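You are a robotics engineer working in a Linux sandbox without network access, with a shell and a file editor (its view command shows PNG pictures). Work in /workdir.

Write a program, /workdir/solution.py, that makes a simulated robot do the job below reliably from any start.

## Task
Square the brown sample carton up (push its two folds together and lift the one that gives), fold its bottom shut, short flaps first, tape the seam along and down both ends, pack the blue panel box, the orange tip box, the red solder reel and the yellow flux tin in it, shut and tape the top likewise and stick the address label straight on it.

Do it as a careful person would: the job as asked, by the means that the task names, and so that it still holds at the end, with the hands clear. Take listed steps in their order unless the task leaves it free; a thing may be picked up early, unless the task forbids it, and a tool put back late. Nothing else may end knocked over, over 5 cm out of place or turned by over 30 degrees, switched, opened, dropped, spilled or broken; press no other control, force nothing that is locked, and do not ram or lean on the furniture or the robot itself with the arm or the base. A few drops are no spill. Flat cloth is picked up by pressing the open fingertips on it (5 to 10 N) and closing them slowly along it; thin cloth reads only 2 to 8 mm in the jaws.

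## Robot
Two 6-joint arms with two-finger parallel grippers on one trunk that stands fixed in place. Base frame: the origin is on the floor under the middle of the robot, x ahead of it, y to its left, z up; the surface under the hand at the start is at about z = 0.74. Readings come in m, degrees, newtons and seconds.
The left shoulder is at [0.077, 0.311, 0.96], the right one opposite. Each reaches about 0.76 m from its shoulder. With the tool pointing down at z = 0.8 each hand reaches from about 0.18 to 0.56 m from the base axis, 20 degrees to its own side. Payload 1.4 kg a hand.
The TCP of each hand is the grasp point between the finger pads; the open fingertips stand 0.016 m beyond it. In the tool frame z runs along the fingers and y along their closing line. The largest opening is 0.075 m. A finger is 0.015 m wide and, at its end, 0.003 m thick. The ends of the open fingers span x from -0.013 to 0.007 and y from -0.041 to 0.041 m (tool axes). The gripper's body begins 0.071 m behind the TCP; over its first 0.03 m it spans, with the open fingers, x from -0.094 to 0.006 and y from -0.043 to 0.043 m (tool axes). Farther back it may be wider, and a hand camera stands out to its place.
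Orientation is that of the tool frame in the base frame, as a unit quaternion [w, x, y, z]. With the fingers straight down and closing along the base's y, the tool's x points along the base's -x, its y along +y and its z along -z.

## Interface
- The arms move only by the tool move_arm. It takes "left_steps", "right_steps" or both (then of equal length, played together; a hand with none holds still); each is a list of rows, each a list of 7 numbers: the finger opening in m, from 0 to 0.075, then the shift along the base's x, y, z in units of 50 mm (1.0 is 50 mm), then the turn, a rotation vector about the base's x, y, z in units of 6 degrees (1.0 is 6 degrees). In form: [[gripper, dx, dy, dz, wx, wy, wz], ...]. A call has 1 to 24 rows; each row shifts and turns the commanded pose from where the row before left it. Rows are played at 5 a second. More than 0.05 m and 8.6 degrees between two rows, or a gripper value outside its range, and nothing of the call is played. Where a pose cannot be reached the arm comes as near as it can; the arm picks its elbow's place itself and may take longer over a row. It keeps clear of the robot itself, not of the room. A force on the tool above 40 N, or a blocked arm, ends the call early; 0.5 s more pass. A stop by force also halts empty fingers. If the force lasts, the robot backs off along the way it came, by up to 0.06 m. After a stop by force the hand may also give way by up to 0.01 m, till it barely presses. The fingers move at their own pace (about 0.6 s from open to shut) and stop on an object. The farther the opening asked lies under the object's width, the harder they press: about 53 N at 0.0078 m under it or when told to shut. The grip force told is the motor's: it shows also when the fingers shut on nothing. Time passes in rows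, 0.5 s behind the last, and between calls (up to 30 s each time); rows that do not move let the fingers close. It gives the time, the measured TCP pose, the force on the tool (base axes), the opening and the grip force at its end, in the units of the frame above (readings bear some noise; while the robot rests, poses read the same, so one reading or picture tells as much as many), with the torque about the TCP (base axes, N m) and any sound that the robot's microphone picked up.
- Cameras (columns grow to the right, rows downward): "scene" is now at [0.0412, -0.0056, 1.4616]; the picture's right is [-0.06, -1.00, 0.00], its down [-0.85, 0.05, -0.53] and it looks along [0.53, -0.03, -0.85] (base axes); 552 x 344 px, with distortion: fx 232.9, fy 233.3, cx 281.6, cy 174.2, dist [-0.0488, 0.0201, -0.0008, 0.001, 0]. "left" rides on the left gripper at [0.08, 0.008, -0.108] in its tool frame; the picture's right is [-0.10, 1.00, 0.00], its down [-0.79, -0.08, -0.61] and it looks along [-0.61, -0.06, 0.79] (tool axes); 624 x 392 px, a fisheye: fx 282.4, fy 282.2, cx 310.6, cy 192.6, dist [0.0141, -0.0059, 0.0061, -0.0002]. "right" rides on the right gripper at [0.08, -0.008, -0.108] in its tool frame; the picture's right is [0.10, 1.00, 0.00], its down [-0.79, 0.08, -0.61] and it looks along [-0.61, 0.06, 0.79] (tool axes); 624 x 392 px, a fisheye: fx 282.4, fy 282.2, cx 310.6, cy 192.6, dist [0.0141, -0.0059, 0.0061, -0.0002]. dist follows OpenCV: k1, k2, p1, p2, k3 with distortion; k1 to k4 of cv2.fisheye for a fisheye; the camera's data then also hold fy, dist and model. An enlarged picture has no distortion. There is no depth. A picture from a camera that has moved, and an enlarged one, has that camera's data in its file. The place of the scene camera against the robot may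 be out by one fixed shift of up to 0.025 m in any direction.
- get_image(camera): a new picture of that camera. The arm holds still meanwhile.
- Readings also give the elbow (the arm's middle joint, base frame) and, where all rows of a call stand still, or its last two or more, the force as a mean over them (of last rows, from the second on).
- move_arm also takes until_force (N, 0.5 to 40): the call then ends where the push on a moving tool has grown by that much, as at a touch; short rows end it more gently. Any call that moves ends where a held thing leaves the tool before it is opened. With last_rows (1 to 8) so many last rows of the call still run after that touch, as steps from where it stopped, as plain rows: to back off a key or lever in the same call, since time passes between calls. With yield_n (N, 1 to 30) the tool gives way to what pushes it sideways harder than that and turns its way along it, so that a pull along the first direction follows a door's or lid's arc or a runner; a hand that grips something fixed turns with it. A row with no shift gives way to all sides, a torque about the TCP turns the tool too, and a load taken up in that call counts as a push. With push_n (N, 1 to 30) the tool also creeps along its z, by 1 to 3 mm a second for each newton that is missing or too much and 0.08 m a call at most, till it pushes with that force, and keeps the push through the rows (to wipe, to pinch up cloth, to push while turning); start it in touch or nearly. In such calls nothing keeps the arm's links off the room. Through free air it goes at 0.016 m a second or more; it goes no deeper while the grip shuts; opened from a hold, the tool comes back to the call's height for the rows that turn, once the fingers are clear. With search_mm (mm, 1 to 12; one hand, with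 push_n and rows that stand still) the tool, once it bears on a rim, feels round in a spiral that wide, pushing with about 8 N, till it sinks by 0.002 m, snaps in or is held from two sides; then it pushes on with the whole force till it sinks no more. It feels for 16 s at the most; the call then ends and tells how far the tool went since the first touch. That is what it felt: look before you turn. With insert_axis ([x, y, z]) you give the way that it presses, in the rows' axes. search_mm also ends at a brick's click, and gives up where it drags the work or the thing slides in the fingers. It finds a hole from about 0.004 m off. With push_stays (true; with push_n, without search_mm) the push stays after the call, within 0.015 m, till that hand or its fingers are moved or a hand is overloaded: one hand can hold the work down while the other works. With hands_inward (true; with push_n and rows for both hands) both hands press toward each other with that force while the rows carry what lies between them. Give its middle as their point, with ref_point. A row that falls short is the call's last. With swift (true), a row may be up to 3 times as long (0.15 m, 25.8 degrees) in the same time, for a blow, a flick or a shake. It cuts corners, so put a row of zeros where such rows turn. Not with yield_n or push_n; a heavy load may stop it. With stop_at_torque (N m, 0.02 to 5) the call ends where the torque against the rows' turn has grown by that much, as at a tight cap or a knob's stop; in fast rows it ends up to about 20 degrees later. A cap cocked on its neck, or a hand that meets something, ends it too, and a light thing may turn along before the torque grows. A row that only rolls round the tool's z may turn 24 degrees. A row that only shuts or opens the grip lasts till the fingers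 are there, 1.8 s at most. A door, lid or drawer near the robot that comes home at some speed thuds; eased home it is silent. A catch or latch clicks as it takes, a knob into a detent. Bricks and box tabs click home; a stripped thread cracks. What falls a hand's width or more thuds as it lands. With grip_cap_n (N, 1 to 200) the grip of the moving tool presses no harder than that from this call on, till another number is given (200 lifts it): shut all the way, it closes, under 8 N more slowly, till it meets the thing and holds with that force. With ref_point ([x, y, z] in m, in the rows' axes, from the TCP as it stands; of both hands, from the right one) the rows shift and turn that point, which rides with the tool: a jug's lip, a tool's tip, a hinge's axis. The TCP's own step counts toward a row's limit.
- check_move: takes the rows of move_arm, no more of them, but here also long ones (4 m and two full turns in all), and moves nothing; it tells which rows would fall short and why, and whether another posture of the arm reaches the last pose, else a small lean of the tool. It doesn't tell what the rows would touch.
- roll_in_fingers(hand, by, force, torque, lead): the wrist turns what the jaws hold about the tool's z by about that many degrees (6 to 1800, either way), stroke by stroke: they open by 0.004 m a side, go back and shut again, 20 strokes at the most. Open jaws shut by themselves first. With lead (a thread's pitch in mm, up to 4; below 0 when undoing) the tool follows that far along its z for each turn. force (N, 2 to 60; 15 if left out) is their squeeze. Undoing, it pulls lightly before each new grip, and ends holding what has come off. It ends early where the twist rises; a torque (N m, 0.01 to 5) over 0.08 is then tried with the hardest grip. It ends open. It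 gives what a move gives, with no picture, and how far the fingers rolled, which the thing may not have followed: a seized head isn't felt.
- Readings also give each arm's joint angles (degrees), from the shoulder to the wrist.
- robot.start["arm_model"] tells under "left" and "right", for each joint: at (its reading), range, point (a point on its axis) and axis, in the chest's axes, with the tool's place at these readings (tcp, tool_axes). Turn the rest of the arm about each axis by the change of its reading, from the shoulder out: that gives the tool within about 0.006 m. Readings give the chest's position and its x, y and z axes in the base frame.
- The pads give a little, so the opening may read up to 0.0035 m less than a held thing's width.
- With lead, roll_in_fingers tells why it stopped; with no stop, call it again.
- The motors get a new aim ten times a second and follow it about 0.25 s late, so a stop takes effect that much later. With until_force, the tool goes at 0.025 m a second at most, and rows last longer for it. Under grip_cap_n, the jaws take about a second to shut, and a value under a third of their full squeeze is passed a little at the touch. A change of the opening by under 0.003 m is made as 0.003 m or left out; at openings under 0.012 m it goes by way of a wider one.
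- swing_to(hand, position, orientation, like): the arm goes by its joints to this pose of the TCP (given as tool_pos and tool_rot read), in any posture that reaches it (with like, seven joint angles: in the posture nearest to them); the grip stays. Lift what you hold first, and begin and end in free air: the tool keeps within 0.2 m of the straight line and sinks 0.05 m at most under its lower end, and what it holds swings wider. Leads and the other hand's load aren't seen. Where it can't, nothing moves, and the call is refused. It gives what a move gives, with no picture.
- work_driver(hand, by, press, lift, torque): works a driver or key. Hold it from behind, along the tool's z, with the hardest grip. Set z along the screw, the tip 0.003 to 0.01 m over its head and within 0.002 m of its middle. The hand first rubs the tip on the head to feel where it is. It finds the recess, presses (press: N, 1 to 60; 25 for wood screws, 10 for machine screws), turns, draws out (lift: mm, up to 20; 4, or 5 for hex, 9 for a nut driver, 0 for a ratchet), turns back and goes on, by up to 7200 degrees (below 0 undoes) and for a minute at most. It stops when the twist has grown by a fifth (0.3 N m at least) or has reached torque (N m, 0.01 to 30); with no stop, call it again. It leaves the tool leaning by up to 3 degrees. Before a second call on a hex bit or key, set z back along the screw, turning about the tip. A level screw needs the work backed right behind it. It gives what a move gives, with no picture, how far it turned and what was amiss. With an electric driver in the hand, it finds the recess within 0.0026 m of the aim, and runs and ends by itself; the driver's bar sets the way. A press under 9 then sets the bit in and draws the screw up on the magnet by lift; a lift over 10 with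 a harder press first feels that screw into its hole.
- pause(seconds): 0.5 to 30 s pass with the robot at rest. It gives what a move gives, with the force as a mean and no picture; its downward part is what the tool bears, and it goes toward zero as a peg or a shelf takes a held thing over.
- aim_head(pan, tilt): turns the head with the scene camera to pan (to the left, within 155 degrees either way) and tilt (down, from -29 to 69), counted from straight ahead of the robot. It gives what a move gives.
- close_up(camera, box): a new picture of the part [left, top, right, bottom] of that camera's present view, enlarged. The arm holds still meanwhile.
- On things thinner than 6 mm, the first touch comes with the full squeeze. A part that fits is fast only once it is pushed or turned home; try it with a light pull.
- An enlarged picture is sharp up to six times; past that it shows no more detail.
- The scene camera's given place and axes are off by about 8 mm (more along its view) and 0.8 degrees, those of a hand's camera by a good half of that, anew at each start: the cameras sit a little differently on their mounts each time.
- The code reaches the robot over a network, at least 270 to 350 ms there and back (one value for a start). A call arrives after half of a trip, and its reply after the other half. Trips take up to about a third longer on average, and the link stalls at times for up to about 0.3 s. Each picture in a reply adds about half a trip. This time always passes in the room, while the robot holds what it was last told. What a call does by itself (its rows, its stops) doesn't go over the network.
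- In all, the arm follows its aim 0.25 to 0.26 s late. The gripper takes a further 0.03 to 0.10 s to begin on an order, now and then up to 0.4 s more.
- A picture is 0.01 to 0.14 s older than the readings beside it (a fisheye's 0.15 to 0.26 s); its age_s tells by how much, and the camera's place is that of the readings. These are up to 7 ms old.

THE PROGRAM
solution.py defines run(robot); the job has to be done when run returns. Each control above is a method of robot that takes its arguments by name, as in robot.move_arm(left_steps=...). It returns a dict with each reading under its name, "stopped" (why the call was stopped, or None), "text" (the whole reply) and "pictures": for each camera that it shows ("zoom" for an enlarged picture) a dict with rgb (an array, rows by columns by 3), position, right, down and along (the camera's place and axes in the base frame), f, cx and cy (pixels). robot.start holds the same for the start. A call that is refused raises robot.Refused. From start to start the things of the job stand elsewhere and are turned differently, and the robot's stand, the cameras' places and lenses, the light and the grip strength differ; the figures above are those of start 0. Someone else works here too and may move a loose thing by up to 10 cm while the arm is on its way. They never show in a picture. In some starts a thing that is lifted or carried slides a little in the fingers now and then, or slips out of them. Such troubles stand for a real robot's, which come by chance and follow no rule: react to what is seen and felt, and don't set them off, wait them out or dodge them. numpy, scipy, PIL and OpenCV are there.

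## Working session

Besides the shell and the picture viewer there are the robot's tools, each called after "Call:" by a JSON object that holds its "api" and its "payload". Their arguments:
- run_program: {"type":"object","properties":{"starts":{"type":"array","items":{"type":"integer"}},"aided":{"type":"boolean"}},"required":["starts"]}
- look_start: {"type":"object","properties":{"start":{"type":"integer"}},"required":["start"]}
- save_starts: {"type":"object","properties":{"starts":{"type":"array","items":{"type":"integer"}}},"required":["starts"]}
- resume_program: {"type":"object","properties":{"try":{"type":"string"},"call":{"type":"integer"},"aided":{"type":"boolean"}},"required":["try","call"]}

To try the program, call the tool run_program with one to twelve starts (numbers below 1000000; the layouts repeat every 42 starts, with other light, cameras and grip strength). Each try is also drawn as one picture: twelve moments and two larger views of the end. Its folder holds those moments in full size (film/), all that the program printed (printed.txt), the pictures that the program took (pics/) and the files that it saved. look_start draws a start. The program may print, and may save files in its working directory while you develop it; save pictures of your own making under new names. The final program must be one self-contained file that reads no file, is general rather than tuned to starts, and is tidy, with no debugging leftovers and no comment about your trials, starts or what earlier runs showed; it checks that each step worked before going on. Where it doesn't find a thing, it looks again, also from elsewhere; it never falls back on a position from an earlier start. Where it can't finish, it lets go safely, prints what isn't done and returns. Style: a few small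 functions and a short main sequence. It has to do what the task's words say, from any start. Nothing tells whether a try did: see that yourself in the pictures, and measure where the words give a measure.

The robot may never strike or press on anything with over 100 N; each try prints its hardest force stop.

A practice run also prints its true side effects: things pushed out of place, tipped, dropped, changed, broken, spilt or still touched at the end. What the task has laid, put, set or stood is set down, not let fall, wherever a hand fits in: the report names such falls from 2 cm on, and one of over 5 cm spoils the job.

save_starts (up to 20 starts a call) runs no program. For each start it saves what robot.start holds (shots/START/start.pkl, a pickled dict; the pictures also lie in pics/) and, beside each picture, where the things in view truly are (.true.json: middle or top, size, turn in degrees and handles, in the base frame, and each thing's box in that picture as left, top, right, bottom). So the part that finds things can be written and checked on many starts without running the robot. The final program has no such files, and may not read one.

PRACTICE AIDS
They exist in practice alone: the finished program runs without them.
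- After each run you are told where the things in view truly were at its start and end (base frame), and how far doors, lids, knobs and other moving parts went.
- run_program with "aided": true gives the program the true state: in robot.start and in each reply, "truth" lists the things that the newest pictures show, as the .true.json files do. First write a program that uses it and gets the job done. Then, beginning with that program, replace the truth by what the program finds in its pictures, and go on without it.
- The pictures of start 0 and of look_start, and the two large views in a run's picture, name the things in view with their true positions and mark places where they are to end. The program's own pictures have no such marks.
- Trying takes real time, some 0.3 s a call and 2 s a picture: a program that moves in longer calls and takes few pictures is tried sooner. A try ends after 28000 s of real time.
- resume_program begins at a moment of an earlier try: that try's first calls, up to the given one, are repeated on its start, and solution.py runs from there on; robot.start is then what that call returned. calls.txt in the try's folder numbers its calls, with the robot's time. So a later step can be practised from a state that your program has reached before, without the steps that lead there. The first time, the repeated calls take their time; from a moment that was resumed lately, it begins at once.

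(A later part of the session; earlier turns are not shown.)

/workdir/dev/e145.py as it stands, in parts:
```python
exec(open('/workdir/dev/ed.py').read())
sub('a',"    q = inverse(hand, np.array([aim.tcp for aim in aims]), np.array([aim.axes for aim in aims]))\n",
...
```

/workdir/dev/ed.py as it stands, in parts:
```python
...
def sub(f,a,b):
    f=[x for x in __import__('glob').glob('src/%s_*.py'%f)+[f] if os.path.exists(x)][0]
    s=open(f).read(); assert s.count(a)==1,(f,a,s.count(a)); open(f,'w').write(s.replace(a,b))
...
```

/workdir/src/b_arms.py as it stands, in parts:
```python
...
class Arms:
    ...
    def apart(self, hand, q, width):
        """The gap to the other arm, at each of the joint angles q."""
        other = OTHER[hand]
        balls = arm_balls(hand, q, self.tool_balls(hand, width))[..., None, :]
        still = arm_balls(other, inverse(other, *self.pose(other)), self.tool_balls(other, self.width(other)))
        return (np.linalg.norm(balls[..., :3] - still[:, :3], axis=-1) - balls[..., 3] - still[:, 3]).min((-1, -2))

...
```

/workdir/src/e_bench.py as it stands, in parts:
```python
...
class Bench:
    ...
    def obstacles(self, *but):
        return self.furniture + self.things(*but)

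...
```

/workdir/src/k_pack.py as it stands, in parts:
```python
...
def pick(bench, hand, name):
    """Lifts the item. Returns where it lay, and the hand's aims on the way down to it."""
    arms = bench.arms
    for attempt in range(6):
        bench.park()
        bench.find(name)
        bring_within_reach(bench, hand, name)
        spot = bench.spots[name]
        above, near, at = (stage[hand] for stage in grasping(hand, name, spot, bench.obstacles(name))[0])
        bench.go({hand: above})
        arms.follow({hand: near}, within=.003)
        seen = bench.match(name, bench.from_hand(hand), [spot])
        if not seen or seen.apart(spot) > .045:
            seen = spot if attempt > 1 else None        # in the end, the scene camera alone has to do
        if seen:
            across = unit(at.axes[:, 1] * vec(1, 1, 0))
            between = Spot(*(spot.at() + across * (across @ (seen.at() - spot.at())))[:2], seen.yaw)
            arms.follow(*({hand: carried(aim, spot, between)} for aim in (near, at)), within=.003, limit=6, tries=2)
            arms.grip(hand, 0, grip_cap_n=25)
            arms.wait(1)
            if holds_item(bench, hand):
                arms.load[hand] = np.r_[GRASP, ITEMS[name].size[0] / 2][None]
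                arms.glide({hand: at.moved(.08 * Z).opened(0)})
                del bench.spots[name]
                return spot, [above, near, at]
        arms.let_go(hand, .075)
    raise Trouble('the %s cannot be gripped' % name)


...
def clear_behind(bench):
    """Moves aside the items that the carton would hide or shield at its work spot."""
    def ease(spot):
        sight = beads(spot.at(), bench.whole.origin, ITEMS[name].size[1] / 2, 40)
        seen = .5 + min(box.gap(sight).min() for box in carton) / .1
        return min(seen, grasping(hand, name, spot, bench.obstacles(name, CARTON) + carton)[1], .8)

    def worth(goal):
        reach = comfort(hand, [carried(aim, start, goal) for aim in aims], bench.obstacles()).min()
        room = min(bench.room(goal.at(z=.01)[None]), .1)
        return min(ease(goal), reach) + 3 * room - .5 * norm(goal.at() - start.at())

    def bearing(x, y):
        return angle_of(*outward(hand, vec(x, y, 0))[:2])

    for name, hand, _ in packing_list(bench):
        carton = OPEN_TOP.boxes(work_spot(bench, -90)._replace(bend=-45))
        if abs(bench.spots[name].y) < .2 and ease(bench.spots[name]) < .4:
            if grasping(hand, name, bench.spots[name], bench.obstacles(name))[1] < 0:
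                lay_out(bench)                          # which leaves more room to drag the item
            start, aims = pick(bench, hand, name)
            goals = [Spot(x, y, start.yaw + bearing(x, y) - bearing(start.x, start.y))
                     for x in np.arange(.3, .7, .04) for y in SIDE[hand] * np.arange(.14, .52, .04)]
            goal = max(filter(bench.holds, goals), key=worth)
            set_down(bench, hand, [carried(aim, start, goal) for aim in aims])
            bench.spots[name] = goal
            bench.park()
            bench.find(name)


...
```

```bash
cd /workdir; python3 - <<'E'
exec(open('/workdir/dev/ed.py').read())
sub('k',"bench.obstacles(name))[1] < 0:","bench.obstacles(name))[1] < .4:")
sub('k',"seen.apart(spot) > .045:","seen.apart(spot) > .055:")
E
dev/mk; cat src/h_flaps.py; cat src/b_arms.py; diff dev/src_before_149/h_flaps.py src/h_flaps.py
```

```text
06:42:13


# ---------------------------------------------------------------- folding the flaps

SPLAYED = -25                                           # flaps that lean out farther hinder a pinch on their walls


def facing(spot, hand):
    """The spot, turned by right angles till its x points to this hand's side."""
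    return spot._replace(yaw=90 * SIDE[hand] + wrap(spot.yaw, 90))


def balanced(bench, stages, sense):
    """The stages, adapted to the carton's sliding as one short flap gives more easily; sense is 1 inward, -1 outward.

    The finger at that flap goes lower, and the other one higher. As the flaps come down, both fingers follow the
    slide, so as not to slip over a flap's edge.
    """
    def seen():
        view = bench.close_on(CARTON, spot)
        return view.fit(lambda shift: [(Sleeve.colour, [near_wall + shift * Y])], [[0]], np.array([[.002]]))[0]

    spot, rim = bench.spots[CARTON], bench.kinds[CARTON].rim
    near_wall = spot.box((-LENGTH / 2, LENGTH / 2), (-WIDTH / 2, -WIDTH / 2), (0, rim)).corners()
    yield from stages[:3]
    centred, slide = seen(), 0
    for stage in stages[3:]:
        lever = np.clip((stage['left'].point[2] - TABLE - rim) / .05, 0, 1)
        slide = seen() - centred if lever > 0 else slide
        low = sense * np.clip(slide, -.01, .01) * lever
        yield {hand: aim.moved((1 - lever) * slide * Y - (1.5 * SIDE[hand] * low + .5 * abs(low)) * Z)
               for hand, aim in stage.items()}


def fold(bench, yaw, plan, sense=0):
    """Folds two opposite flaps at once, so that the carton stays put, and holds them till their creases have set."""
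    arms = bench.arms
    for _ in range(3):
        if isinstance(bench.kinds[CARTON], Sleeve):     # pushed at its ends, it folds flat unless it is square
            bring(bench, yaw, .05)
            true_up(bench)
        else:
            bring(bench, yaw, .018 if bench.spots[CARTON].bend > SPLAYED else .08)
        stages = bench.approach(CARTON, plan)
        done = all(arms.follow(stage, within=.006, tries=4, limit=16, most=.03)
                   for stage in (balanced(bench, stages, sense) if sense else stages))
        done = done and arms.follow(dict(arms.aim), limit=11, most=.022)
        arms.wait(20 if done else .5)
        arms.withdraw(*SIDE, back=.14)
        if done:
            return
        bench.find(CARTON)
    raise Trouble('the flaps do not fold')


def splay(bench):
    """Bends the short flaps outward, to make room for the grippers."""
    def plan(spot):
        def way(hand, turn, tilt):
            def aim(angle, off=0.):
                flap = side.axes @ spin(1, angle)
                point = side.at(.112, 0, UPRIGHT) + flap @ vec(-.002 - off, 0, .052)
                return touching(point, leaning(heading(side.yaw + SIDE[hand] * turn), tilt), flap[:, 0])
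            side = facing(spot, hand)
            return [aim(0, .025).moved(.05 * Z), aim(0, .025), *map(aim, [0, *range(10, 40, 5), *range(40, 81, 10)])]
        return together(way, bench.obstacles(CARTON), (0, 12, 24), (20, 28))[0]

    fold(bench, -90, plan, -1)
    bench.spots[CARTON] = bench.spots[CARTON]._replace(bend=-45)
    if bench.find(CARTON).bend > SPLAYED:               # one finger has slipped off, and the other pushed the carton
        bring(bench, -90)


def fold_short(bench):
    """Folds the short flaps far in, so that they spring back to about level."""
    def plan(spot):
        def way(hand, turn):
            def aim(angle, off=0.):
                flap, radius = side.axes @ spin(1, -angle), np.interp(angle, (15, 75, 110), (.054, .05, .058))
                below_edge = FLAP * flap[:, 2] + side.axes @ vec(.002 + off, 0, -.021)
                point = flap @ vec(.002 + off, 0, radius) if angle > 0 else below_edge
                axes = leaning(heading(side.yaw + SIDE[hand] * turn), min(42, 168 - angle))
                return touching(side.at(.112, 0, unfolded.rim) + point, axes, -flap[:, 0])
            side = facing(spot, hand)
            angles = [*range(0 if empty else -60, 1, 10), *range(10, 40, 5), *range(40, 151 if empty else 141, 10)]
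            return [aim(angles[0], .025).moved(.05 * Z), aim(angles[0], .025), *map(aim, angles)]
        return together(way, bench.obstacles(CARTON) + unfolded.boxes(spot)[-2:], (0, 12, 24))[0]

    unfolded = bench.kinds[CARTON]
    empty = isinstance(unfolded, Sleeve)
    for _ in range(3):
        fold(bench, -90, plan, 1)
        spot = bench.spots[CARTON]
        bench.kinds[CARTON], bench.spots[CARTON] = Standing(unfolded.rim, 'long'), spot._replace(bend=0)
        with suppress(Trouble):
            seen = bench.find(CARTON)
            if bench.misfit(CARTON, seen) < .1 and abs(seen.y - spot.y) < .05:      # one finger alone pushes it aside
                return
        bench.kinds[CARTON], bench.spots[CARTON] = unfolded, bench.spots[CARTON]._replace(bend=90 * empty)
        bench.find(CARTON)
    raise Trouble('the short flaps do not stay folded')


def fold_long(bench):
    """Each hand's upper finger folds a long flap; the lower one meets the wall, so that neither flap gets far ahead."""
    def plan(spot):
        def way(hand, tilt):
            def aim(gap, up, lean=54):
                axes = rot(out, -SIDE[hand] * tilt) @ leaning(SIDE[hand] * side.axes[:, 1], 0, -out, lean)
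                return Aim(side.at(WIDTH / 2 + gap - .066 * cos(lean), 0, bench.kinds[CARTON].rim + up), axes, .066,
                           TIP + vec(-.003, .033 * np.sign(axes[2, 1]), 0))
            side = facing(spot, hand)
            out = side.axes[:, 0]
            return [aim(.07, .1), aim(.064, .053),
                    *(aim(*place) for place in np.linspace((.039, .055), (.011, .049), 5)),
                    *(aim(.004, *place) for place in np.linspace((.044, 54), (.003, 42), 6)),
                    aim(.004, .003, 42).pressing(-5 * Z)]
        return together(way, bench.obstacles(CARTON), (0, 15, -15, 30))[0]

    fold(bench, 0, plan)
    bench.spots[CARTON] = bench.spots[CARTON]._replace(bend=52)
    bench.find(CARTON)


# ---------------------------------------------------------------- moving the arms

MOST_LEAD = vec(7, 7, 7, 25, 25, 12)
MOST_LAG = .105                                         # farther behind its command, an arm counts as blocked


class Arms:
    """Moves the soft arms: by checked ways through free air, and with feedback where they touch."""

    def __init__(self, robot):
        self.robot = robot
        self.reading = robot.start
        self.sent = {hand: (*self.pose(hand), min(.075, self.width(hand))) for hand in SIDE}
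        self.lead = {hand: np.zeros(6) for hand in SIDE}       # how far the joints' commands run ahead
        self.aim = {}
        self.load = {}                                         # balls of what a hand holds
        self.unsure = set()                                    # hands whose commanded pose a stop has changed
        self.sounds = ''
        self.random = np.random.default_rng(0)

    def call(self, name, **arguments):
        reply = getattr(self.robot, name)(**arguments)
        if 't' in reply:
            self.reading = reply
            self.sounds += ''.join(line for line in reply['text'].split('\n') if line.startswith('heard'))
        return reply

    def pose(self, hand):
        return vec(*self.reading[hand + '_tool_pos']), from_quaternion(self.reading[hand + '_tool_rot'])

    def point(self, hand, at=TIP):
        tcp, axes = self.pose(hand)
        return tcp + axes @ at

    def width(self, hand):
        return self.reading[hand + '_gripper_width']

    def play(self, paths, step, **options):
        """Runs each hand through its list of (tcp, axes, opening); False if that was cut short."""
        for hand in paths:
            if self.reading[hand + '_joint angles'][3] < STRAIGHT + 3:
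                self.settle(hand)
        rows, poses = {hand: [] for hand in paths}, {hand: [] for hand in paths}
        last = {hand: self.sent[hand] for hand in paths}
        for stage in zip(*paths.values()):
            stage = dict(zip(paths, stage))
            moves = {hand: (to[0] - last[hand][0], rotvec(to[1] @ last[hand][1].T)) for hand, to in stage.items()}
            count = max(max(norm(shift), norm(turn) * .3) for shift, turn in moves.values()) // step + 1
            for hand, (shift, turn) in moves.items():
                tcp, axes, grip = last[hand]
                for part in np.arange(1, count + 1) / count:
                    opening = float(np.clip(grip + part * (stage[hand][2] - grip), 0, .075))
                    rows[hand].append([opening, *map(float, np.r_[shift / .05, np.degrees(turn) / 6] / count)])
                    poses[hand].append((tcp + part * shift, cv2.Rodrigues(part * turn)[0] @ axes, opening))
            last = stage
        for first in range(0, len(rows[hand]), 24):
            reply = self.call('move_arm', **{h + '_steps': rows[h][first:first + 24] for h in paths}, **options)
            stopped = reply['stopped'] or 'out of reach' in reply['text']
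            for hand in paths:
                end = poses[hand][:first + 24][-1]
                self.sent[hand] = (*self.pose(hand), end[2]) if stopped else end
            if stopped:
                self.unsure |= set(paths)
                return False
        return True

    def command(self, hand, aim):
        """The pose to ask for so that the hand comes to its aim and presses there."""
        q = joints(hand, aim)
        jac = jacobian(hand, q, aim.at)[:3]
        strain = jac.T @ (aim.push + aim.drag) / STIFFNESS
        strain = np.degrees(strain) / max(1, norm(jac @ strain) / MOST_LAG)
        return (*forward(hand, in_range(q + self.lead[hand] + strain))[:2], aim.grip)

    def glide(self, *stages, step=.015, **options):
        """Straight from one stage ({hand: aim}) to the next, without feedback."""
        self.aim.update(stages[-1])
        return self.play({hand: [self.command(hand, stage[hand]) for stage in stages] for hand in stages[0]},
                         step, **options)

    def correct(self, hand, aim, limit):
        """Adds to the lead what the hand lags behind its aim, except along its push. Returns that lag."""
        tcp, axes = self.pose(hand)
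        lag = shift = aim.point - tcp - axes @ aim.at
        jac = jacobian(hand, joints(hand, aim), aim.at)
        if aim.push.any():
            along = unit(aim.push)
            spring = along @ np.linalg.inv(jac[:3] / STIFFNESS @ jac[:3].T)
            shift = lag - along * (spring @ lag) / (spring @ along)
            lag = lag - along * (lag @ along)
        lead = self.lead[hand] + .8 * np.degrees(np.linalg.solve(jac, np.r_[shift, rotvec(aim.axes @ axes.T)]))
        force = np.linalg.lstsq(jac[:3].T / FRICTION[:, None], STIFFNESS * np.radians(lead) / FRICTION, rcond=None)[0]
        self.lead[hand] = lead / max(1, norm(force) / limit, *np.abs(lead) / MOST_LEAD)
        return norm(lag)

    def follow(self, *stages, within=.004, limit=14, tries=3, step=.012, most=1.):
        """From stage to stage with feedback, straining by `limit` newtons at most.

        False as soon as a hand is stopped, or stays farther than `most` from its aim.
        """
        for stage in stages:
            for _ in range(tries):
                if not self.glide(stage, step=step):
                    return False
                lag = max(self.correct(hand, aim, limit) for hand, aim in stage.items())
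                if lag < within:
                    break
            if lag > most:
                return False
        return True

    def feel(self, hand, aim, step=.005):
        """Presses at the aim, and returns the shift along the push from there to where the hand comes to rest."""
        if not self.follow({hand: aim}, within=.003, limit=9, tries=1, step=step):
            raise Trouble('the %s arm was stopped' % hand)
        return unit(aim.push) * ((self.point(hand, aim.at) - aim.point) @ unit(aim.push))

    def shove(self, hand, aim, shift):
        """Pushes on from the aim, harder while nothing gives, till the hand has made this shift."""
        aim, along = aim.moved(self.feel(hand, aim)), unit(shift)
        push, gone = aim.push, 0.
        while gone < norm(shift) - .004 and norm(push) < 19:
            if not self.glide({hand: aim.moved((gone + .008) * along).pressing(push)}):
                break
            before, gone = gone, (self.point(hand, aim.at) - aim.point) @ along
            push = push + 1.5 * unit(push) * (gone - before < .004)

    def grip(self, hand, width, **options):
        self.aim[hand] = self.aim[hand].opened(width)
        self.play({hand: [(*self.sent[hand][:2], width)]}, 1, **options)

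    def let_go(self, hand, width, back=.06):
        """Eases off where the hand is, opens it, and draws it back along its fingers."""
        tcp, axes = self.pose(hand)
        self.lead[hand] = np.zeros(6)
        self.glide({hand: Aim(tcp, axes, self.aim[hand].grip, NONE)})
        self.grip(hand, width)
        self.glide({hand: self.aim[hand].moved(-back * axes[:, 2])})

    def withdraw(self, *hands, back=.09):
        """Eases off and draws the hands back along their fingers, all at once."""
        here = {hand: Aim(*self.pose(hand), self.aim[hand].grip, NONE) for hand in hands}
        self.lead.update({hand: np.zeros(6) for hand in hands})
        self.glide(here, {hand: aim.moved(-back * aim.axes[:, 2]) for hand, aim in here.items()})

    def stroke(self, *stages, step=.008):
        """Glides through the stages, and draws back if that is cut short."""
        done = self.glide(*stages, step=step)
        if not done:
            self.withdraw(*stages[0])
        return done

    def wait(self, seconds):
        self.call('pause', seconds=seconds)

    def tool_balls(self, hand, width):
        return np.vstack([hand_balls(width), *([self.load[hand]] if hand in self.load else [])])

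    def apart(self, hand, q, width):
        """The gap to the other arm, at each of the joint angles q."""
        other = OTHER[hand]
        balls = arm_balls(hand, q, self.tool_balls(hand, width))[..., None, :]
        still = arm_balls(other, inverse(other, *self.pose(other)), self.tool_balls(other, self.width(other)))
        return (np.linalg.norm(balls[..., :3] - still[:, :3], axis=-1) - balls[..., 3] - still[:, 3]).min((-1, -2))

    def clearance(self, hand, q, width, obstacles):
        """The least gap to the obstacles, the trunk and the other arm, at each of the joint angles q."""
        balls = arm_balls(hand, q, self.tool_balls(hand, width))
        return np.min([self.apart(hand, q, width), *(box.gap(balls).min(-1) for box in obstacles + TRUNK)], 0)

    def plan(self, hand, aim, obstacles):
        """A short way in joint angles that keeps off everything, or None."""
        start, goal = inverse(hand, *self.pose(hand)), joints(hand, aim)
        width = max(aim.grip, self.width(hand))
        ends = self.clearance(hand, np.array([start, goal]), width, obstacles) - .004

        def route(vias):
            nodes = [start, *vias, goal]
            return np.vstack([np.linspace(a, b, int(np.abs((b - a) * vec(1, 1, 1, .6, .6, .4)).max() / 2.5) + 2)[1:]
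                              for a, b in zip(nodes, nodes[1:])])

        def free(way, margin):
            hops = np.diff(forward(hand, way)[0], axis=0, prepend=self.pose(hand)[0][None])
            run = np.linalg.norm(hops, axis=1).cumsum()
            need = np.minimum(margin, np.minimum(ends[0] + run / 6, ends[1] + (run[-1] - run) / 6))
            return all((self.clearance(hand, way[part], width, obstacles) > need[part]).all()
                       for part in (slice(2, None, 5), slice(None)))

        if free(route([]), .035):
            return route([])
        for margin, spread in ((.035, 12), (.03, 25), (.015, 15), (.015, 40)):
            tries = [np.clip(start + np.outer(np.sort(self.random.random(count)), goal - start)
                             + self.random.normal(0, spread, (count, 6)) - vec(0, spread / 2, 0, 0, 0, 0),
                             LOW + 5, HIGH - 5) for count in (1, 2) * 100]
            for way in sorted(map(route, tries), key=len):
                if free(way, margin):
                    return way
        return None

    def travel(self, hand, aim, obstacles):
        """Takes one hand through free air to its aim."""
        for _ in range(3):
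            way = self.plan(hand, aim, obstacles)
            if way is None:
                raise Trouble('no free way for the %s arm' % hand)
            self.lead[hand], self.aim[hand] = np.zeros(6), aim
            tcps, axes, _ = forward(hand, in_range(way[::-2][::-1]))
            if self.play({hand: [(*pose, aim.grip) for pose in zip(tcps, axes)]}, .04):
                break
        else:
            raise Trouble('the %s arm was stopped on its way' % hand)
        if hand in self.unsure:
            self.settle(hand)

    def settle(self, hand):
        """Tells the robot afresh which pose is commanded, and in which posture."""
        q = in_range(inverse(hand, *self.sent[hand][:2]))
        tcp, axes, _ = forward(hand, q)
        with suppress(self.robot.Refused):
            self.call('swing_to', hand=hand, position=tcp.tolist(), orientation=to_quaternion(axes),
                      like=np.insert(q, 2, 0).tolist())
            self.sent[hand] = tcp, axes, self.sent[hand][2]
            self.unsure.discard(hand)
4a5,7
> SPLAYED = -25                                           # flaps that lean out farther hinder a pinch on their walls
> 
> 
10,11c13,14
< def balanced(bench, stages):
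<     """The stages, adapted to the empty sleeve's sliding toward the flap that gives more easily.
---
> def balanced(bench, stages, sense):
>     """The stages, adapted to the carton's sliding as one short flap gives more easily; sense is 1 inward, -1 outward.
13,14c16,17
<     The finger there goes lower, and the other one higher. As the flaps come down, both fingers follow the slide,
<     so as not to slip over a flap's edge.
---
>     The finger at that flap goes lower, and the other one higher. As the flaps come down, both fingers follow the
>     slide, so as not to slip over a flap's edge.
20,21c23,24
<     spot = bench.spots[CARTON]
<     near_wall = spot.box((-LENGTH / 2, LENGTH / 2), (-WIDTH / 2, -WIDTH / 2), (0, .2)).corners()
---
>     spot, rim = bench.spots[CARTON], bench.kinds[CARTON].rim
>     near_wall = spot.box((-LENGTH / 2, LENGTH / 2), (-WIDTH / 2, -WIDTH / 2), (0, rim)).corners()
25c28
<         lever = np.clip((stage['left'].point[2] - TABLE - Sleeve.rim) / .05, 0, 1)
---
>         lever = np.clip((stage['left'].point[2] - TABLE - rim) / .05, 0, 1)
27c30
<         low = np.clip(slide, -.01, .01) * lever
---
>         low = sense * np.clip(slide, -.01, .01) * lever
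32c35
< def fold(bench, yaw, plan):
---
> def fold(bench, yaw, plan, sense=0):
34c37
<     arms, empty = bench.arms, isinstance(bench.kinds[CARTON], Sleeve)
---
>     arms = bench.arms
36c39
<         if empty:                                       # pushed at its ends, it folds flat unless it is square
---
>         if isinstance(bench.kinds[CARTON], Sleeve):     # pushed at its ends, it folds flat unless it is square
40c43
<             bring(bench, yaw, .018 if bench.spots[CARTON].bend > -15 else .08)
---
>             bring(bench, yaw, .018 if bench.spots[CARTON].bend > SPLAYED else .08)
43c46
<                    for stage in (balanced(bench, stages) if empty else stages))
---
>                    for stage in (balanced(bench, stages, sense) if sense else stages))
59c62
<                 point = side.at(.112, 0, UPRIGHT) + flap @ vec(-.002 - off, 0, .055)
---
>                 point = side.at(.112, 0, UPRIGHT) + flap @ vec(-.002 - off, 0, .052)
62c65
<             return [aim(0, .025).moved(.05 * Z), aim(0, .025), *map(aim, range(0, 81, 10))]
---
>             return [aim(0, .025).moved(.05 * Z), aim(0, .025), *map(aim, [0, *range(10, 40, 5), *range(40, 81, 10)])]
65c68
<     fold(bench, -90, plan)
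---
>     fold(bench, -90, plan, -1)
67c70,71
<     bench.find(CARTON)
---
>     if bench.find(CARTON).bend > SPLAYED:               # one finger has slipped off, and the other pushed the carton
>         bring(bench, -90)
81c85
<             angles = [0, *range(10, 40, 5), *range(40, 151, 10)] if empty else range(-60 * (spot.bend < -15), 141, 10)
---
>             angles = [*range(0 if empty else -60, 1, 10), *range(10, 40, 5), *range(40, 151 if empty else 141, 10)]
88c92
<         fold(bench, -90, plan)
---
>         fold(bench, -90, plan, 1)
```

```bash
cd /workdir; cat src/f_square.py; cat src/g_carry.py
```

```text
# ---------------------------------------------------------------- squaring the carton up

SLIDE = (37, 100), (0, .1)


def flat_room(bench, spot):
    """How far the flat carton would lie from the nearest thing."""
    grid = np.array(list(product(np.linspace(-.186, .186, 13), np.linspace(-.123, .123, 9), [.01])))
    return bench.room(spot.at() + grid @ spot.axes.T, CARTON)


def at_fold(hand, spot, angle, lean, tilt):
    """The left fingertips at the foot of the opening carton, or the right ones astride its upper right edge.

    The carton slides to the right as it opens, to leave room for its walls to lean over.
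    """
    spot = spot.shifted(np.interp(angle, *SLIDE) - np.interp(spot.bend, *SLIDE))
    inward, away = SIDE[hand] * spot.axes[:, 0], spot.axes[:, 1]
    camera = unit(inward * np.sign(tilt) * np.interp(angle, (16, 50), (.14, 0)) - away)     # the lowest corner leads
    if hand == 'left':
        axes = leaning(camera, tilt, inward, np.interp(angle, (16, 50, 75, 112), (max(lean, 23), 23, 27, 52)))
        return touching(spot.at(-.111, -.01, np.interp(angle, (16, 37, 75, 100), (0, .005, .009, .014))), axes, -Z)
    axes = leaning(camera, tilt, inward, np.interp(angle, (9, 37), (lean, 14)))
    width = np.interp(angle, (37, 87), (.06, .028))
    return Aim(spot.at(.112 + .153 * cos(angle), -.01, .002 + .153 * sin(angle)), axes, width,
               TIP + vec(.007 * np.sign(tilt), -width / 2, 0))


def at_folds(bench, spot):
    """The easiest way for both hands to open the carton; it begins just beside the folds."""
    def way(hand, *style):
        beside = at_fold(hand, spot, spot.bend, *style).moved(-SIDE[hand] * .013 * spot.axes[:, 0])
        angles = (75, 100, 112) if hand == 'left' else (75, 110, 135)
        return [aim.moved(.004 * Z) for aim in (beside, *(at_fold(hand, spot, angle, *style) for angle in angles))]
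    return together(way, bench.obstacles(CARTON), (34, 24, 14), (12, -12, 24, 36))


def place_to_open(bench):
    """The spot near the flat carton's own that leaves most room for it and the hands."""
    spot = bench.spots[CARTON]
    spots = [Spot(x, y, yaw) for x in np.arange(max(.3, bench.near + .1), .53, .02)
             for y in np.arange(-.12, .13, .015) for yaw in range(-115, -59, 10)]

    def score(goal):
        halfway = flat_room(bench, spot.toward(goal, .5))
        on_table = min(goal.at(.2)[0], goal.at(-.2)[0]) - bench.near - .06
        return min(flat_room(bench, goal) / .02, 1) + min(halfway / .04, 0) + min(on_table / .02, 0) - (
            goal.apart(spot) + 1.5 * abs(goal.x - .41) + ((goal.yaw + 83) / 45) ** 2)

    spots = sorted([spot] * int(abs(spot.yaw + 85) < 30) + spots, key=score)[-120:]
    ease = [min(at_folds(bench, goal.shifted(-.075))[1], .6) for goal in spots]
    return spots[np.argmax([score(goal) + 2 * easy + .1 * (goal is spot) for goal, easy in zip(spots, ease)])]


def drag_flat(bench, goal):
    """Two fingertips press on the flat carton and slide it toward the goal."""
    def plan(spot):
        end = spot.toward(goal, min(1, 60 / (abs(goal.yaw - spot.yaw) + 1)))
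        across = heading(-90 - (end.yaw - spot.yaw) / 2 - spot.yaw)[:2] * vec(.11, .08)
        ahead = heading(-spot.yaw)[:2] * np.clip(.36 - spot.x, 0, .09)

        def way(hand, tilt, turn):
            axes = leaning(heading(180 - SIDE[hand] * turn), tilt)
            place = np.clip(ahead - SIDE[hand] * across, (-.16, -.1), (.16, .1))
            aims = [touching(spot.toward(end, part).at(*place, .008), axes, -Z) for part in (0, .33, .67, 1)]
            pull = unit(aims[-1].point - aims[0].point + 1e-6)
            return [aims[0].moved(.05 * Z), aims[0].pressing(-5 * Z),
                    *(aim.pressing(2 * pull - 5 * Z) for aim in aims[1:]),
                    aims[-1].moved(.05 * Z)]
        return together(way, bench.obstacles(CARTON), (10, 25), (20, 50, 80))[0]

    spot = bench.spots[CARTON]
    bench.arms.stroke(*bench.approach(CARTON, plan))
    bench.spots[CARTON] = spot.toward(goal, min(1, 60 / (abs(goal.yaw - spot.yaw) + 1)))
    bench.find(CARTON)


def lay_out(bench):
    """Brings the flat carton, its print to the right, to where it can be opened."""
    if isinstance(bench.kinds[CARTON], Tube):
        bench.kinds[CARTON], bench.spots[CARTON] = Flat(), bench.spots[CARTON].shifted(.075)._replace(bend=0)
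    spot = bench.find(CARTON)
    plain = [bench.detail.share([spot.shifted(turn=turn).box((.04, .17), (-.025, .025), (.007, .008)).corners()],
                                'card')
             for turn in (0, 180)]
    if plain[0] > plain[1]:
        bench.spots[CARTON] = spot._replace(yaw=wrap(spot.yaw + 270) - 90)
    for _ in range(6):
        goal = place_to_open(bench)
        if goal.apart(bench.spots[CARTON]) < .012:
            break
        drag_flat(bench, goal)


def feel_folds(bench, higher):
    """Puts the fingertips on the folds, and returns a function that gives their aims as the carton opens.

    A flat carton gives only if it is pushed right at its creases, so their height is taken from the table by touch.
    """
    def plan(spot):
        stages, _, chosen = at_folds(bench, spot._replace(bend=spot.bend * (spot.bend > 18)))
        styles.update(chosen)
        return [{hand: aim.moved(height * Z) for hand, aim in stages[0].items()} for height in (.06, .01, -.013)]

    def stage(angle, part=1.):
        """The right hand presses along the wall that it lifts, and the left one bears that."""
        press = part * np.interp(angle, (10, 25, 50, 75, 100), (18, 13, 9, 5.5, 4))
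        lift = part * np.interp(angle, (0, 55), (0, 4.5))
        push = spot.axes @ vec(cos(angle), 0, sin(angle)) * -press
        pull = spot.axes @ vec(-sin(angle), 0, cos(angle)) * lift
        left, right = (at_fold(hand, spot, angle, *styles[hand]).moved(rises[hand] * Z) for hand in SIDE)
        return {'left': left.pressing(NONE, -push - pull), 'right': right.pressing(push, pull)}

    arms, styles = bench.arms, {}
    near, down = bench.approach(CARTON, plan)
    arms.follow(near, within=.003)
    arms.glide(down, step=.004)
    spot = bench.spots[CARTON]
    spot = bench.spots[CARTON] = spot.shifted(-.013)._replace(bend=spot.bend if spot.bend > 18 else 2)
    along = spot.axes[:, 0]
    rises = {hand: arms.point(hand, down[hand].at)[2] - TABLE + rise for hand, rise in zip(SIDE, higher)}
    if spot.bend > 2:                                   # set higher, the left finger would ride up the wall
        rises = {'left': rises['left'] - higher[0], 'right': -.006}
    tips = stage(spot.bend, 0)
    arms.follow({'left': tips['left']}, within=.0015, tries=1 + 3 * (higher[0] > 0))
    arms.follow({'right': tips['right'].moved(.026 * along)}, within=.0015, tries=4)
    arms.glide({'right': tips['right'].moved(-.008 * along)}, step=.004)
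    return stage


def open_out(bench, higher):
    """Pushes the folds together, lifts the right one, and holds it past square till the creases have set."""
    def slack(angle, part=1.):
        """Goes on to this angle, and tells how much farther apart the fingertips are than they should be."""
        tips = stage(angle, part)
        if angle < 40:
            arms.glide(tips, step=.005)
        else:
            arms.follow(tips, within=.008, tries=2, step=.006)
        read = [arms.point(hand, aim.at) for hand, aim in tips.items()]
        return norm(read[0] - read[1]) - norm(tips['left'].point - tips['right'].point)

    def gives():
        if slack(spot.bend, .35) < -.032 or (held := slack(spot.bend, .65)) < -.04:
            return False
        return all(-.03 < slack(angle) - held < .011 + .025 * (angle > 40) for angle in
                   (5, 9, 16, 25, 37, 50, 63, 75, 87, 100, 112) if angle > spot.bend)

    arms, stage = bench.arms, feel_folds(bench, higher)
    spot = bench.spots[CARTON]
    if gives():
        spot = bench.spots[CARTON] = spot.shifted(SLIDE[1][1] - np.interp(spot.bend, *SLIDE))._replace(bend=112)
        arms.glide({'left': arms.aim['left'].pressing(NONE).moved(spot.axes @ vec(-.06, 0, .045))})
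        bench.park('left')
        for angle in (120, 127, 131):
            arms.follow({'right': stage(angle)['right']}, within=.008, limit=5, tries=2, step=.008)
        arms.wait(30)
        for angle in (124, 112, 100, 90, 84):
            arms.follow({'right': stage(angle, 0)['right']}, tries=1, step=.008)
    arms.glide({hand: arms.aim[hand].pressing(NONE) for hand in SIDE}, step=.008)
    for hand in 'right', 'left':
        arms.glide({hand: arms.aim[hand].moved(spot.axes @ vec(-SIDE[hand] * .015, 0, .05))})
    bench.find(CARTON)


def square_up(bench):
    for higher in 2 * [(0, 0), (0, .002), (.0045, -.0015), (0, -.002), (.0025, 0), (.0065, -.003), (0, .0035)]:
        if bench.spots[CARTON].bend < 18:
            lay_out(bench)
            bench.kinds[CARTON], bench.spots[CARTON] = Tube(), bench.spots[CARTON].shifted(-.075)
        open_out(bench, higher)
        if bench.spots[CARTON].bend > 72:
            return
    raise Trouble('the carton does not open')


# ---------------------------------------------------------------- moving the squared carton

LYING = Item('card tape', (LENGTH, .175, WIDTH), 180)   # on its side, with the bottom shut
OPEN_TOP = Standing(UPRIGHT, 'short')


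def work_spot(bench, yaw):
    """A place that suits both arms, and where the carton has room to turn."""
    def score(spot):
        return min(bench.room(spot.at(z=.02)[None], CARTON), .19) - .25 * norm(spot.at() - vec(.39, -.02, TABLE))
    return max((Spot(x, y, yaw) for x in np.arange(max(.3, bench.near + .105), .52, .01)
                for y in np.arange(-.12, .12, .01)), key=score)


def pinched(bench, path, half, force, lever=0.):
    """Stages that carry the carton between two fingertips.

    path lists their middle, the way from left to right, and how far the hands are swung about it;
    each presses by `lever` beside the middle of its wall, which helps to turn the carton.
    """
    def way(hand, lean, tilt, roll):
        def aim(middle, azimuth, swing=0., off=0.):
            inward, away = SIDE[hand] * heading(azimuth), heading(azimuth + 90)
            axes = rot(np.cross(away, Z), tilt + swing) @ leaning(heading(180 + SIDE[hand] * roll), 0, inward, lean)
            point = middle - (half + off) * inward - SIDE[hand] * lever * away
            return touching(point, axes, inward).pressing(force * inward * (off == 0))
        return [aim(*path[0], off=.04).moved(.03 * Z), aim(*path[0], off=.012), *(aim(*place) for place in path),
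                aim(*path[-1], off=.012), aim(*path[-1], off=.04).moved(.03 * Z)]
    return together(way, bench.obstacles(CARTON), (30, 24), (0, 15, -15, 30, -30, 45, -45), (50, 42, 65))


def carry(bench, plan):
    arms = bench.arms
    near, *path, off, above = bench.approach(CARTON, lambda spot: plan(spot)[0])
    arms.follow(near)
    if arms.stroke(*path):
        arms.follow(path[-1], limit=5, tries=4)         # the soft arms trail behind a heavy carton
        arms.lead = {hand: np.zeros(6) for hand in SIDE}
        arms.stroke(off, above)


def tip_over(bench):
    """Lifts the carton by its end walls, swings its taped bottom away by a quarter turn, and sets it down."""
    def plan(spot):
        start, end = spot.at(0, -.045, .113), goal.at(0, .025, .123)
        path = [(start + part * (end - start) + rise * (TABLE + .182 - start[2]) * Z,
                 spot.yaw + part * (goal.yaw - spot.yaw), swing)
                for part, rise, swing in ((0, 0, 30), (0, .5, 18), (.2, 1, 0), (.6, 1, -15),
                                          (1, .9, -30), (1, .4, -30), (1, 0, -30))]
        return pinched(bench, path, LENGTH / 2, 11)

    standing, goal = bench.kinds[CARTON], work_spot(bench, -90)
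    for _ in range(3):
        bring(bench, -90, .03)
        carry(bench, plan)
        bench.park()
        bench.spots[CARTON] = goal
        for kind, place in ((LYING, ((.01, .075), (WIDTH, WIDTH))),
                            (OPEN_TOP, ((-WIDTH / 2, -WIDTH / 2), (.025, .08)))):
            bench.kinds[CARTON] = kind                  # where the blue print is tells how it came to rest
            wall = bench.find(CARTON).box((-.1, .1), *place).corners()
            if bench.detail.share([wall], 'blue sheen table') > .025:
                return
        bench.kinds[CARTON], bench.spots[CARTON] = standing, bench.spots[CARTON]._replace(bend=90)
    raise Trouble('the carton does not tip over')


def stand_up(bench, kind=Sleeve(), bend=90):
    """Scoops up the near upper flap, carries the carton by it, and tips it over its far lower edge at the work spot."""
    def plan(spot):
        def way(hand, first, skew, last, offset):
            def aim(pitch, slope, width=0., part=0., lift=0.):
                bent = (slope - pitch) * (width == 0) + 4 * part * (width > 0)
                body = spot.toward(goal, part).axes @ spin(0, -pitch)
                foot = (1 - part) * spot.at(lean, (kind.rim + FLAP) / 2, lift) + part * goal.at(0, -WIDTH / 2, lift)
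                axes = body @ spin(0, pitch - slope) @ spin(2, -SIDE[hand] * skew) @ frame(Y, -SIDE[hand] * X)
                edge = foot + body @ vec(-SIDE[hand] * offset, -kind.rim - FLAP * cos(bent), .155 + FLAP * sin(bent))
                return Aim(edge, axes, width, vec(0, -SIDE[hand] * width / 2 * (1 - part), -.022))

            start = aim(0, first, .062).opened(.075)
            scoop = [aim(part * first, first, width) for part, width in ((.2, .06), (.5, .04), (.75, .022), (.85, 0))]
            carried = [aim(slope - 4, slope, 0, part, .014) for part, slope in np.linspace((0, first), (1, last), 6)]
            return [start.moved(-.07 * start.axes[:, 2]), start, *scoop, aim(first - 19, first), *carried,
                    aim(last - 6, last, 0, 1), aim(last, last, .014, 1), aim(90, last, .035, 1)]
        lean = .153 * cos(spot.bend) * (bend == 90)
        return either(way, bench.obstacles(CARTON), (20, 30, 40, 50), (20, 30, 10), (84, 78, 72), (0, .04))[0]

    arms, goal = bench.arms, work_spot(bench, -90)
    for _ in range(4):
        bench.park()
        if isinstance(bench.kinds[CARTON], Tube) and bench.spots[CARTON].bend < 72:
            square_up(bench)
            bench.park()
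        stages = bench.approach(CARTON, plan)
        hand, = stages[0]
        arms.follow(stages[0])
        arms.glide(*stages[1:5], step=.008)
        arms.wait(.5)
        if arms.width(hand) > .001 and arms.glide(*stages[5:], step=.01):
            bench.kinds[CARTON], bench.spots[CARTON] = kind, goal._replace(bend=bend)
        arms.let_go(hand, .04)
        bench.find(CARTON)
        if bench.kinds[CARTON] is kind:
            return
    raise Trouble('the carton cannot be stood up')


def turn_over(bench):
    tip_over(bench)
    if bench.kinds[CARTON] is LYING:
        stand_up(bench, OPEN_TOP, 0)


def shear(bench, spot):
    """How far the sleeve's walls are from square, by the upper edges of its ends and the foot of its near wall."""
    view, short, across = bench.detail, heading(spot.yaw + spot.bend), heading(spot.yaw + spot.bend - 90)
    ends = [view.edge_turn('card tape', spot.at(s * .114, 0, .246), .07 * short, s * across)
            for s in (1, -1) if s * (view.origin - spot.at()) @ across < .095]
    near = -np.sign(short[0])
    foot = view.edge_turn('card tape', spot.at() + near * WIDTH / 2 * short,
                          .1 * spot.axes[:, 0], near * spot.axes[:, 1])
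    return spot.bend - 90 + np.mean([turn for turn in ends if turn is not None] or [0]) - (foot or 0)


def true_up(bench):
    """Open jaws astride the two sharper corners press them together, under the camera, till the walls are square."""
    def plan(spot):
        def way(hand, flip, lean):
            wall = -SIDE[hand] * spot.axes[:, 0], -SIDE[hand] * sense * heading(spot.yaw + spot.bend)
            corner, out = spot.at(z=.22) + (LENGTH * wall[0] + WIDTH * wall[1]) / 2, unit(wall[0] + wall[1])
            aim = Aim(corner, leaning(flip * out, 0, outward(hand, corner), lean), .04)
            return [aim.moved(.012 * out + .06 * Z), aim.moved(.012 * out), aim.moved(-.035 * out)]
        return together(way, bench.obstacles(CARTON), (1, -1), (30, 20, 40))[0]

    arms = bench.arms
    for _ in range(4):
        off = shear(bench, bench.find(CARTON))
        if abs(off) < 2.3:
            return
        sense = -np.sign(off)
        stage, _ = bench.approach(CARTON, plan)
        arms.follow(stage)
        inward, step, spot = unit(stage['right'].point - stage['left'].point), .012, bench.spots[CARTON]
        for _ in range(25):
            stage = {hand: aim.moved(SIDE[hand] * step * inward) for hand, aim in stage.items()}
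            spot = arms.glide(stage, step=.005) and bench.match(CARTON, bench.close_on(CARTON, spot), [spot])
            if not spot or (off := -sense * shear(bench, spot)) < 1:
                break
            step = np.clip(.0007 * off, .0015, .006)
        arms.glide(*({hand: aim.moved(-SIDE[hand] * .02 * inward + rise * Z) for hand, aim in stage.items()}
                     for rise in (0, .07)))
    raise Trouble('the carton does not stay square')


def bring(bench, yaw, within=.018):
    """Slides and turns the standing carton to the work spot, at this yaw."""
    kind = bench.kinds[CARTON]
    force, height = (6, kind.rim - .025) if isinstance(kind, Sleeve) else (8, kind.rim - .046)
    lever = .021 * (kind.rim == UPRIGHT)                # packed, it is hard to turn
    for attempt in range(7):
        goal = work_spot(bench, yaw)
        if bench.spots[CARTON].apart(goal) < within * max(1, .4 * attempt):
            return

        def stroke(spot):
            sense = np.sign(goal.yaw - spot.yaw)
            azimuth = wrap(spot.yaw + 88 + 8 * sense, 90) - 88 - 8 * sense
            turn = np.clip(goal.yaw - spot.yaw, -138 - azimuth, -36 - azimuth)
            return azimuth, goal._replace(yaw=spot.yaw + turn, bend=spot.bend)

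        def plan(spot):
            azimuth, end = stroke(spot)
            places = [spot.toward(end, part) for part in np.linspace(0, 1, 7)]
            path = [(place.at(z=height + .004 * (place is not places[0])), azimuth + place.yaw - spot.yaw)
                    for place in places]
            half = LENGTH / 2 if abs(sin(azimuth - spot.yaw)) < .5 else WIDTH / 2
            return pinched(bench, path, half, force, lever * np.clip((end.yaw - spot.yaw) / 30, -1, 1))

        carry(bench, plan)
        start = bench.spots[CARTON]
        end = bench.spots[CARTON] = stroke(start)[1]
        seen, halfway = bench.find(CARTON), (start.yaw + end.yaw) / 2
        bench.spots[CARTON] = seen._replace(yaw=halfway + wrap(seen.yaw - halfway, 180))
    raise Trouble('the carton does not come to its place')
```

Call:
{"api": "run_program", "payload": {"starts": [149,151,145,146,150,152,136,126,129,154,158,163]}}

```text
start 149: the program ran to its end; ended at 1438 s after 763 calls; force stops 0; side effects: none; picture: runs/149_start149/film.png
truly, at the start (base frame, m): blue panel box middle [0.686, -0.088, 0.759], turned 115.0 degrees; brown sample carton inside top [0.418, 0.0, 0.818], turned -90.0 degrees; orange tip box middle [0.647, -0.53, 0.752], turned -159.0 degrees; red solder reel middle [0.664, 0.248, 0.756], turned 150.0 degrees; yellow flux tin middle [0.479, -0.566, 0.755], turned 130.0 degrees; address label middle [0.398, 0.235, 0.815], turned -90.0 degrees; label feeder middle [0.431, 0.235, 0.777], turned -90.0 degrees; red tape gun middle [0.469, -0.356, 0.769], turned 10.0 degrees; brown sample carton right bottom flap middle [0.377, -0.185, 0.744], turned to -0.0 degrees (shut 90.0, open 0.0); brown sample carton back bottom flap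 middle [0.374, -0.15, 0.751], turned to 0.0 degrees (shut 90.0, open 0.0)
truly, at the end (base frame, m): brown sample carton middle [0.311, -0.033, 0.793], turned 89.0 degrees; blue panel box middle [0.411, -0.042, 0.765], turned 92.0 degrees; brown sample carton inside top [0.386, -0.034, 0.749], turned 89.0 degrees; orange tip box middle [0.549, -0.012, 0.752], turned -100.0 degrees; red solder reel middle [0.357, -0.111, 0.765], turned 90.0 degrees; yellow flux tin middle [0.413, 0.039, 0.763], turned -83.0 degrees; address label middle [0.398, 0.235, 0.815], turned -90.0 degrees; red tape gun middle [0.338, -0.537, 0.769], turned 56.0 degrees; brown sample carton left top flap middle [0.389, -0.169, 0.863], turned to -44.3 degrees (shut 90.0, open 0.0); label feeder middle [0.431, 0.235, 0.777], turned -90.0 degrees; brown sample carton left wall middle [0.386, -0.142, 0.791], turned to 87.4 degrees (shut 90.0, open 0.0); brown sample carton right top flap middle [0.389, 0.107, 0.864], turned to -41.5 degrees (shut 90.0, open 0.0); brown sample carton front top flap middle [0.312, -0.033, 0.879], turned to 0.4 degrees (shut 90.0, open 0.0); brown sample carton left bottom flap middle [0.384, -0.104, 0.747], turned to 89.7 degrees (shut 90.0, open 0.0); brown sample carton right wall middle [0.388, 0.081, 0.791], turned to 87.4 degrees (shut 90.0, open 0.0); brown sample carton back top flap middle [0.466, -0.028, 0.876], turned to -0.4 degrees (shut 90.0, open 0.0)
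truly, parts that move: brown sample carton right bottom flap turns from 90 (shut) to 0 (open) degrees: -0 at the start, -0 to 151.5 on the way, 89.7 at the end; brown sample carton back bottom flap turns from 90 (shut) to 0 (open) degrees: 0 at the start, -4.8 to 90.3 on the way, 88.9 at the end; brown sample carton back wall turns from 90 (shut) to 0 (open) degrees: 178 at the start, 45 to 178 on the way, 92.6 at the end; brown sample carton right wall turns from 90 (shut) to 0 (open) degrees: 2 at the start, 2 to 135 on the way, 87.4 at the end; brown sample carton back top flap turns from 90 (shut) to 0 (open) degrees: 0 at the start, -0.9 to 1 on the way, -0.4 at the end; brown sample carton front top flap turns from 90 (shut) to 0 (open) degrees: 0 at the start, -1.4 to 1.3 on the way, 0.4 at the end; brown sample carton left wall turns from 90 (shut) to 0 (open) degrees: 2 at the start, 2 to 135 on the way, 87.4 at the end; brown sample carton left top flap turns from 90 (shut) to 0 (open) degrees: 0 at the start, -79.3 to 0 on the way, -44.3 at the end
Done: calibrate the camera.
Done: find all things.
Done: make room.
Done: square the carton up.
Done: stand it bottom up.
Done: fold the short bottom flaps.
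Done: fold the long bottom flaps.
Done: tape the bottom.
Done: turn the carton over.
Stopped because the orange tip box is nowhere to be seen. Not done: pack it, fold the short top flaps, fold the long top flaps, tape the top, stick the label on, put the tape gun back, push the label feeder back.

start 151: the program ran to its end; ended at 2282 s after 1170 calls; force stops 0; side effects: none; picture: runs/149_start151/film.png
truly, at the start (base frame, m): blue panel box middle [0.676, -0.099, 0.759], turned 72.0 degrees; brown sample carton inside top [0.397, -0.047, 0.818], turned -100.0 degrees; orange tip box middle [0.604, -0.563, 0.752], turned -1.0 degrees; red solder reel middle [0.612, 0.261, 0.756], turned -170.0 degrees; yellow flux tin middle [0.648, -0.21, 0.755], turned -133.0 degrees; address label middle [0.446, 0.196, 0.815], turned -100.0 degrees; brown sample carton back bottom flap middle [0.327, -0.186, 0.751], turned to 0.0 degrees (shut 90.0, open 0.0); brown sample carton back wall middle [0.411, -0.202, 0.751], turned to 178.0 degrees (shut 90.0, open 0.0); brown sample carton back top flap middle [0.496, -0.217, 0.751], turned to 0.0 degrees (shut 90.0, open 0.0); label feeder middle [0.478, 0.19, 0.777], turned -100.0 degrees; brown sample carton front bottom flap middle [0.353, -0.039, 0.742], turned to 0.0 degrees (shut 90.0, open 0.0); brown sample carton left bottom flap middle [0.363, -0.005, 0.748], turned to 0.0 degrees (shut 90.0, open 0.0); red tape gun middle [0.469, -0.406, 0.769], turned 10.0 degrees; brown sample carton left wall middle [0.445, -0.02, 0.748], turned to 2.0 degrees (shut 90.0, open 0.0); brown sample carton front top flap middle [0.523, -0.07, 0.742], turned to 0.0 degrees (shut 90.0, open 0.0); brown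 sample carton left top flap middle [0.526, -0.034, 0.748], turned to 0.0 degrees (shut 90.0, open 0.0)
truly, at the end (base frame, m): brown sample carton middle [0.35, -0.108, 0.79], turned 144.0 degrees; blue panel box middle [0.374, -0.068, 0.764], turned 141.0 degrees; brown sample carton inside top [0.396, -0.046, 0.748], turned 144.0 degrees; orange tip box middle [0.436, -0.044, 0.759], turned -34.0 degrees; red solder reel middle [0.355, 0.013, 0.763], turned -99.0 degrees; yellow flux tin middle [0.43, -0.103, 0.762], turned -175.0 degrees; address label middle [0.388, -0.085, 0.84], turned -129.0 degrees; red tape gun middle [0.465, -0.403, 0.769], turned 10.0 degrees; brown sample carton front top flap middle [0.373, -0.077, 0.838], turned to 90.2 degrees (shut 90.0, open 0.0); label feeder middle [0.478, 0.191, 0.777], turned -101.0 degrees; brown sample carton left top flap middle [0.455, -0.09, 0.834], turned to 89.9 degrees (shut 90.0, open 0.0); brown sample carton left wall middle [0.486, -0.113, 0.79], turned to 90.1 degrees (shut 90.0, open 0.0); brown sample carton front bottom flap middle [0.373, -0.077, 0.742], turned to 90.0 degrees (shut 90.0, open 0.0); brown sample carton right top flap middle [0.336, -0.003, 0.834], turned to 89.9 degrees (shut 90.0, open 0.0); brown sample carton right wall middle [0.306, 0.02, 0.79], turned to 90.1 degrees (shut 90.0, open 0.0); brown sample carton back top flap middle [0.419, -0.015, 0.838], turned to 89.6 degrees (shut 90.0, open 0.0)
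truly, parts that move: brown sample carton back bottom flap turns from 90 (shut) to 0 (open) degrees: 0 at the start, -3.7 to 90.5 on the way, 90 at the end; brown sample carton back wall turns from 90 (shut) to 0 (open) degrees: 178 at the start, 45 to 178 on the way, 89.9 at the end; brown sample carton back top flap turns from 90 (shut) to 0 (open) degrees: 0 at the start, -1.3 to 90.3 on the way, 89.6 at the end; brown sample carton front bottom flap turns from 90 (shut) to 0 (open) degrees: 0 at the start, 0 to 90.5 on the way, 90 at the end; brown sample carton left bottom flap turns from 90 (shut) to 0 (open) degrees: 0 at the start, 0 to 154.1 on the way, 89.7 at the end; brown sample carton left wall turns from 90 (shut) to 0 (open) degrees: 2 at the start, 2 to 135 on the way, 90.1 at the end; brown sample carton front top flap turns from 90 (shut) to 0 (open) degrees: 0 at the start, -4.7 to 90.3 on the way, 90.2 at the end; brown sample carton left top flap turns from 90 (shut) to 0 (open) degrees: 0 at the start, -74.7 to 137.5 on the way, 89.9 at the end
Done: calibrate the camera.
Done: find all things.
Done: make room.
Done: square the carton up.
Done: stand it bottom up.
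Done: fold the short bottom flaps.
Done: fold the long bottom flaps.
Done: tape the bottom.
Done: turn the carton over.
Done: pack it.
Done: fold the short top flaps.
Done: fold the long top flaps.
Done: tape the top.
Done: stick the label on.
Done: put the tape gun back.
Done: push the label feeder back.
The carton is packed, taped and labelled.

start 145: the program ran to its end; ended at 440 s after 234 calls; force stops 1, the hardest at 41 N; side effects: none; picture: runs/149_start145/film.png
truly, at the start (base frame, m): brown sample carton middle [0.315, 0.086, 0.742], turned -87.0 degrees; blue panel box middle [0.452, 0.382, 0.759], turned -2.0 degrees; brown sample carton inside top [0.273, 0.083, 0.818], turned -87.0 degrees; orange tip box middle [0.612, -0.425, 0.752], turned -87.0 degrees; red solder reel middle [0.562, 0.427, 0.756], turned -39.0 degrees; yellow flux tin middle [0.624, -0.252, 0.755], turned 19.0 degrees; address label middle [0.296, 0.338, 0.815], turned -98.0 degrees; brown sample carton back bottom flap middle [0.238, -0.069, 0.751], turned to 0.0 degrees (shut 90.0, open 0.0); label feeder middle [0.329, 0.334, 0.777], turned -98.0 degrees; brown sample carton back wall middle [0.324, -0.064, 0.751], turned to 178.0 degrees (shut 90.0, open 0.0); brown sample carton left wall middle [0.313, 0.121, 0.748], turned to 2.0 degrees (shut 90.0, open 0.0); brown sample carton left top flap middle [0.395, 0.126, 0.748], turned to 0.0 degrees (shut 90.0, open 0.0); brown sample carton front bottom flap middle [0.229, 0.081, 0.742], turned to 0.0 degrees (shut 90.0, open 0.0); brown sample carton back top flap middle [0.41, -0.058, 0.751], turned to 0.0 degrees (shut 90.0, open 0.0); brown sample carton left bottom flap middle [0.231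, 0.116, 0.748], turned to 0.0 degrees (shut 90.0, open 0.0); brown sample carton front top flap middle [0.401, 0.091, 0.742], turned to 0.0 degrees (shut 90.0, open 0.0)
truly, at the end (base frame, m): brown sample carton middle [0.539, 0.518, 0.879], turned 100.0 degrees; blue panel box middle [0.456, 0.383, 0.759], turned -8.0 degrees; brown sample carton inside top [0.463, 0.512, 0.923], turned 100.0 degrees; orange tip box middle [0.612, -0.425, 0.752], turned -87.0 degrees; red solder reel middle [0.592, 0.413, 0.756], turned -33.0 degrees; yellow flux tin middle [0.624, -0.252, 0.755], turned 19.0 degrees; address label middle [0.296, 0.338, 0.815], turned -98.0 degrees; brown sample carton back bottom flap middle [0.374, 0.527, 0.963], turned to -17.5 degrees (shut 90.0, open 0.0); brown sample carton back wall middle [0.385, 0.516, 0.879], turned to 99.0 degrees (shut 90.0, open 0.0); brown sample carton left bottom flap middle [0.48, 0.417, 0.979], turned to -6.6 degrees (shut 90.0, open 0.0); red tape gun middle [0.238, -0.486, 0.769], turned 41.0 degrees; label feeder middle [0.329, 0.334, 0.777], turned -98.0 degrees; brown sample carton left wall middle [0.48, 0.408, 0.897], turned to 81.0 degrees (shut 90.0, open 0.0); brown sample carton back top flap middle [0.388, 0.502, 0.794], turned to 3.8 degrees (shut 90.0, open 0.0); brown sample carton left top flap middle [0.48, 0.395, 0.815], turned to 0.4 degrees (shut 90.0, open 0.0); brown sample carton right bottom flap middle [0.444, 0.622, 0.942], turned to 25.6 degrees (shut 90.0, open 0.0)
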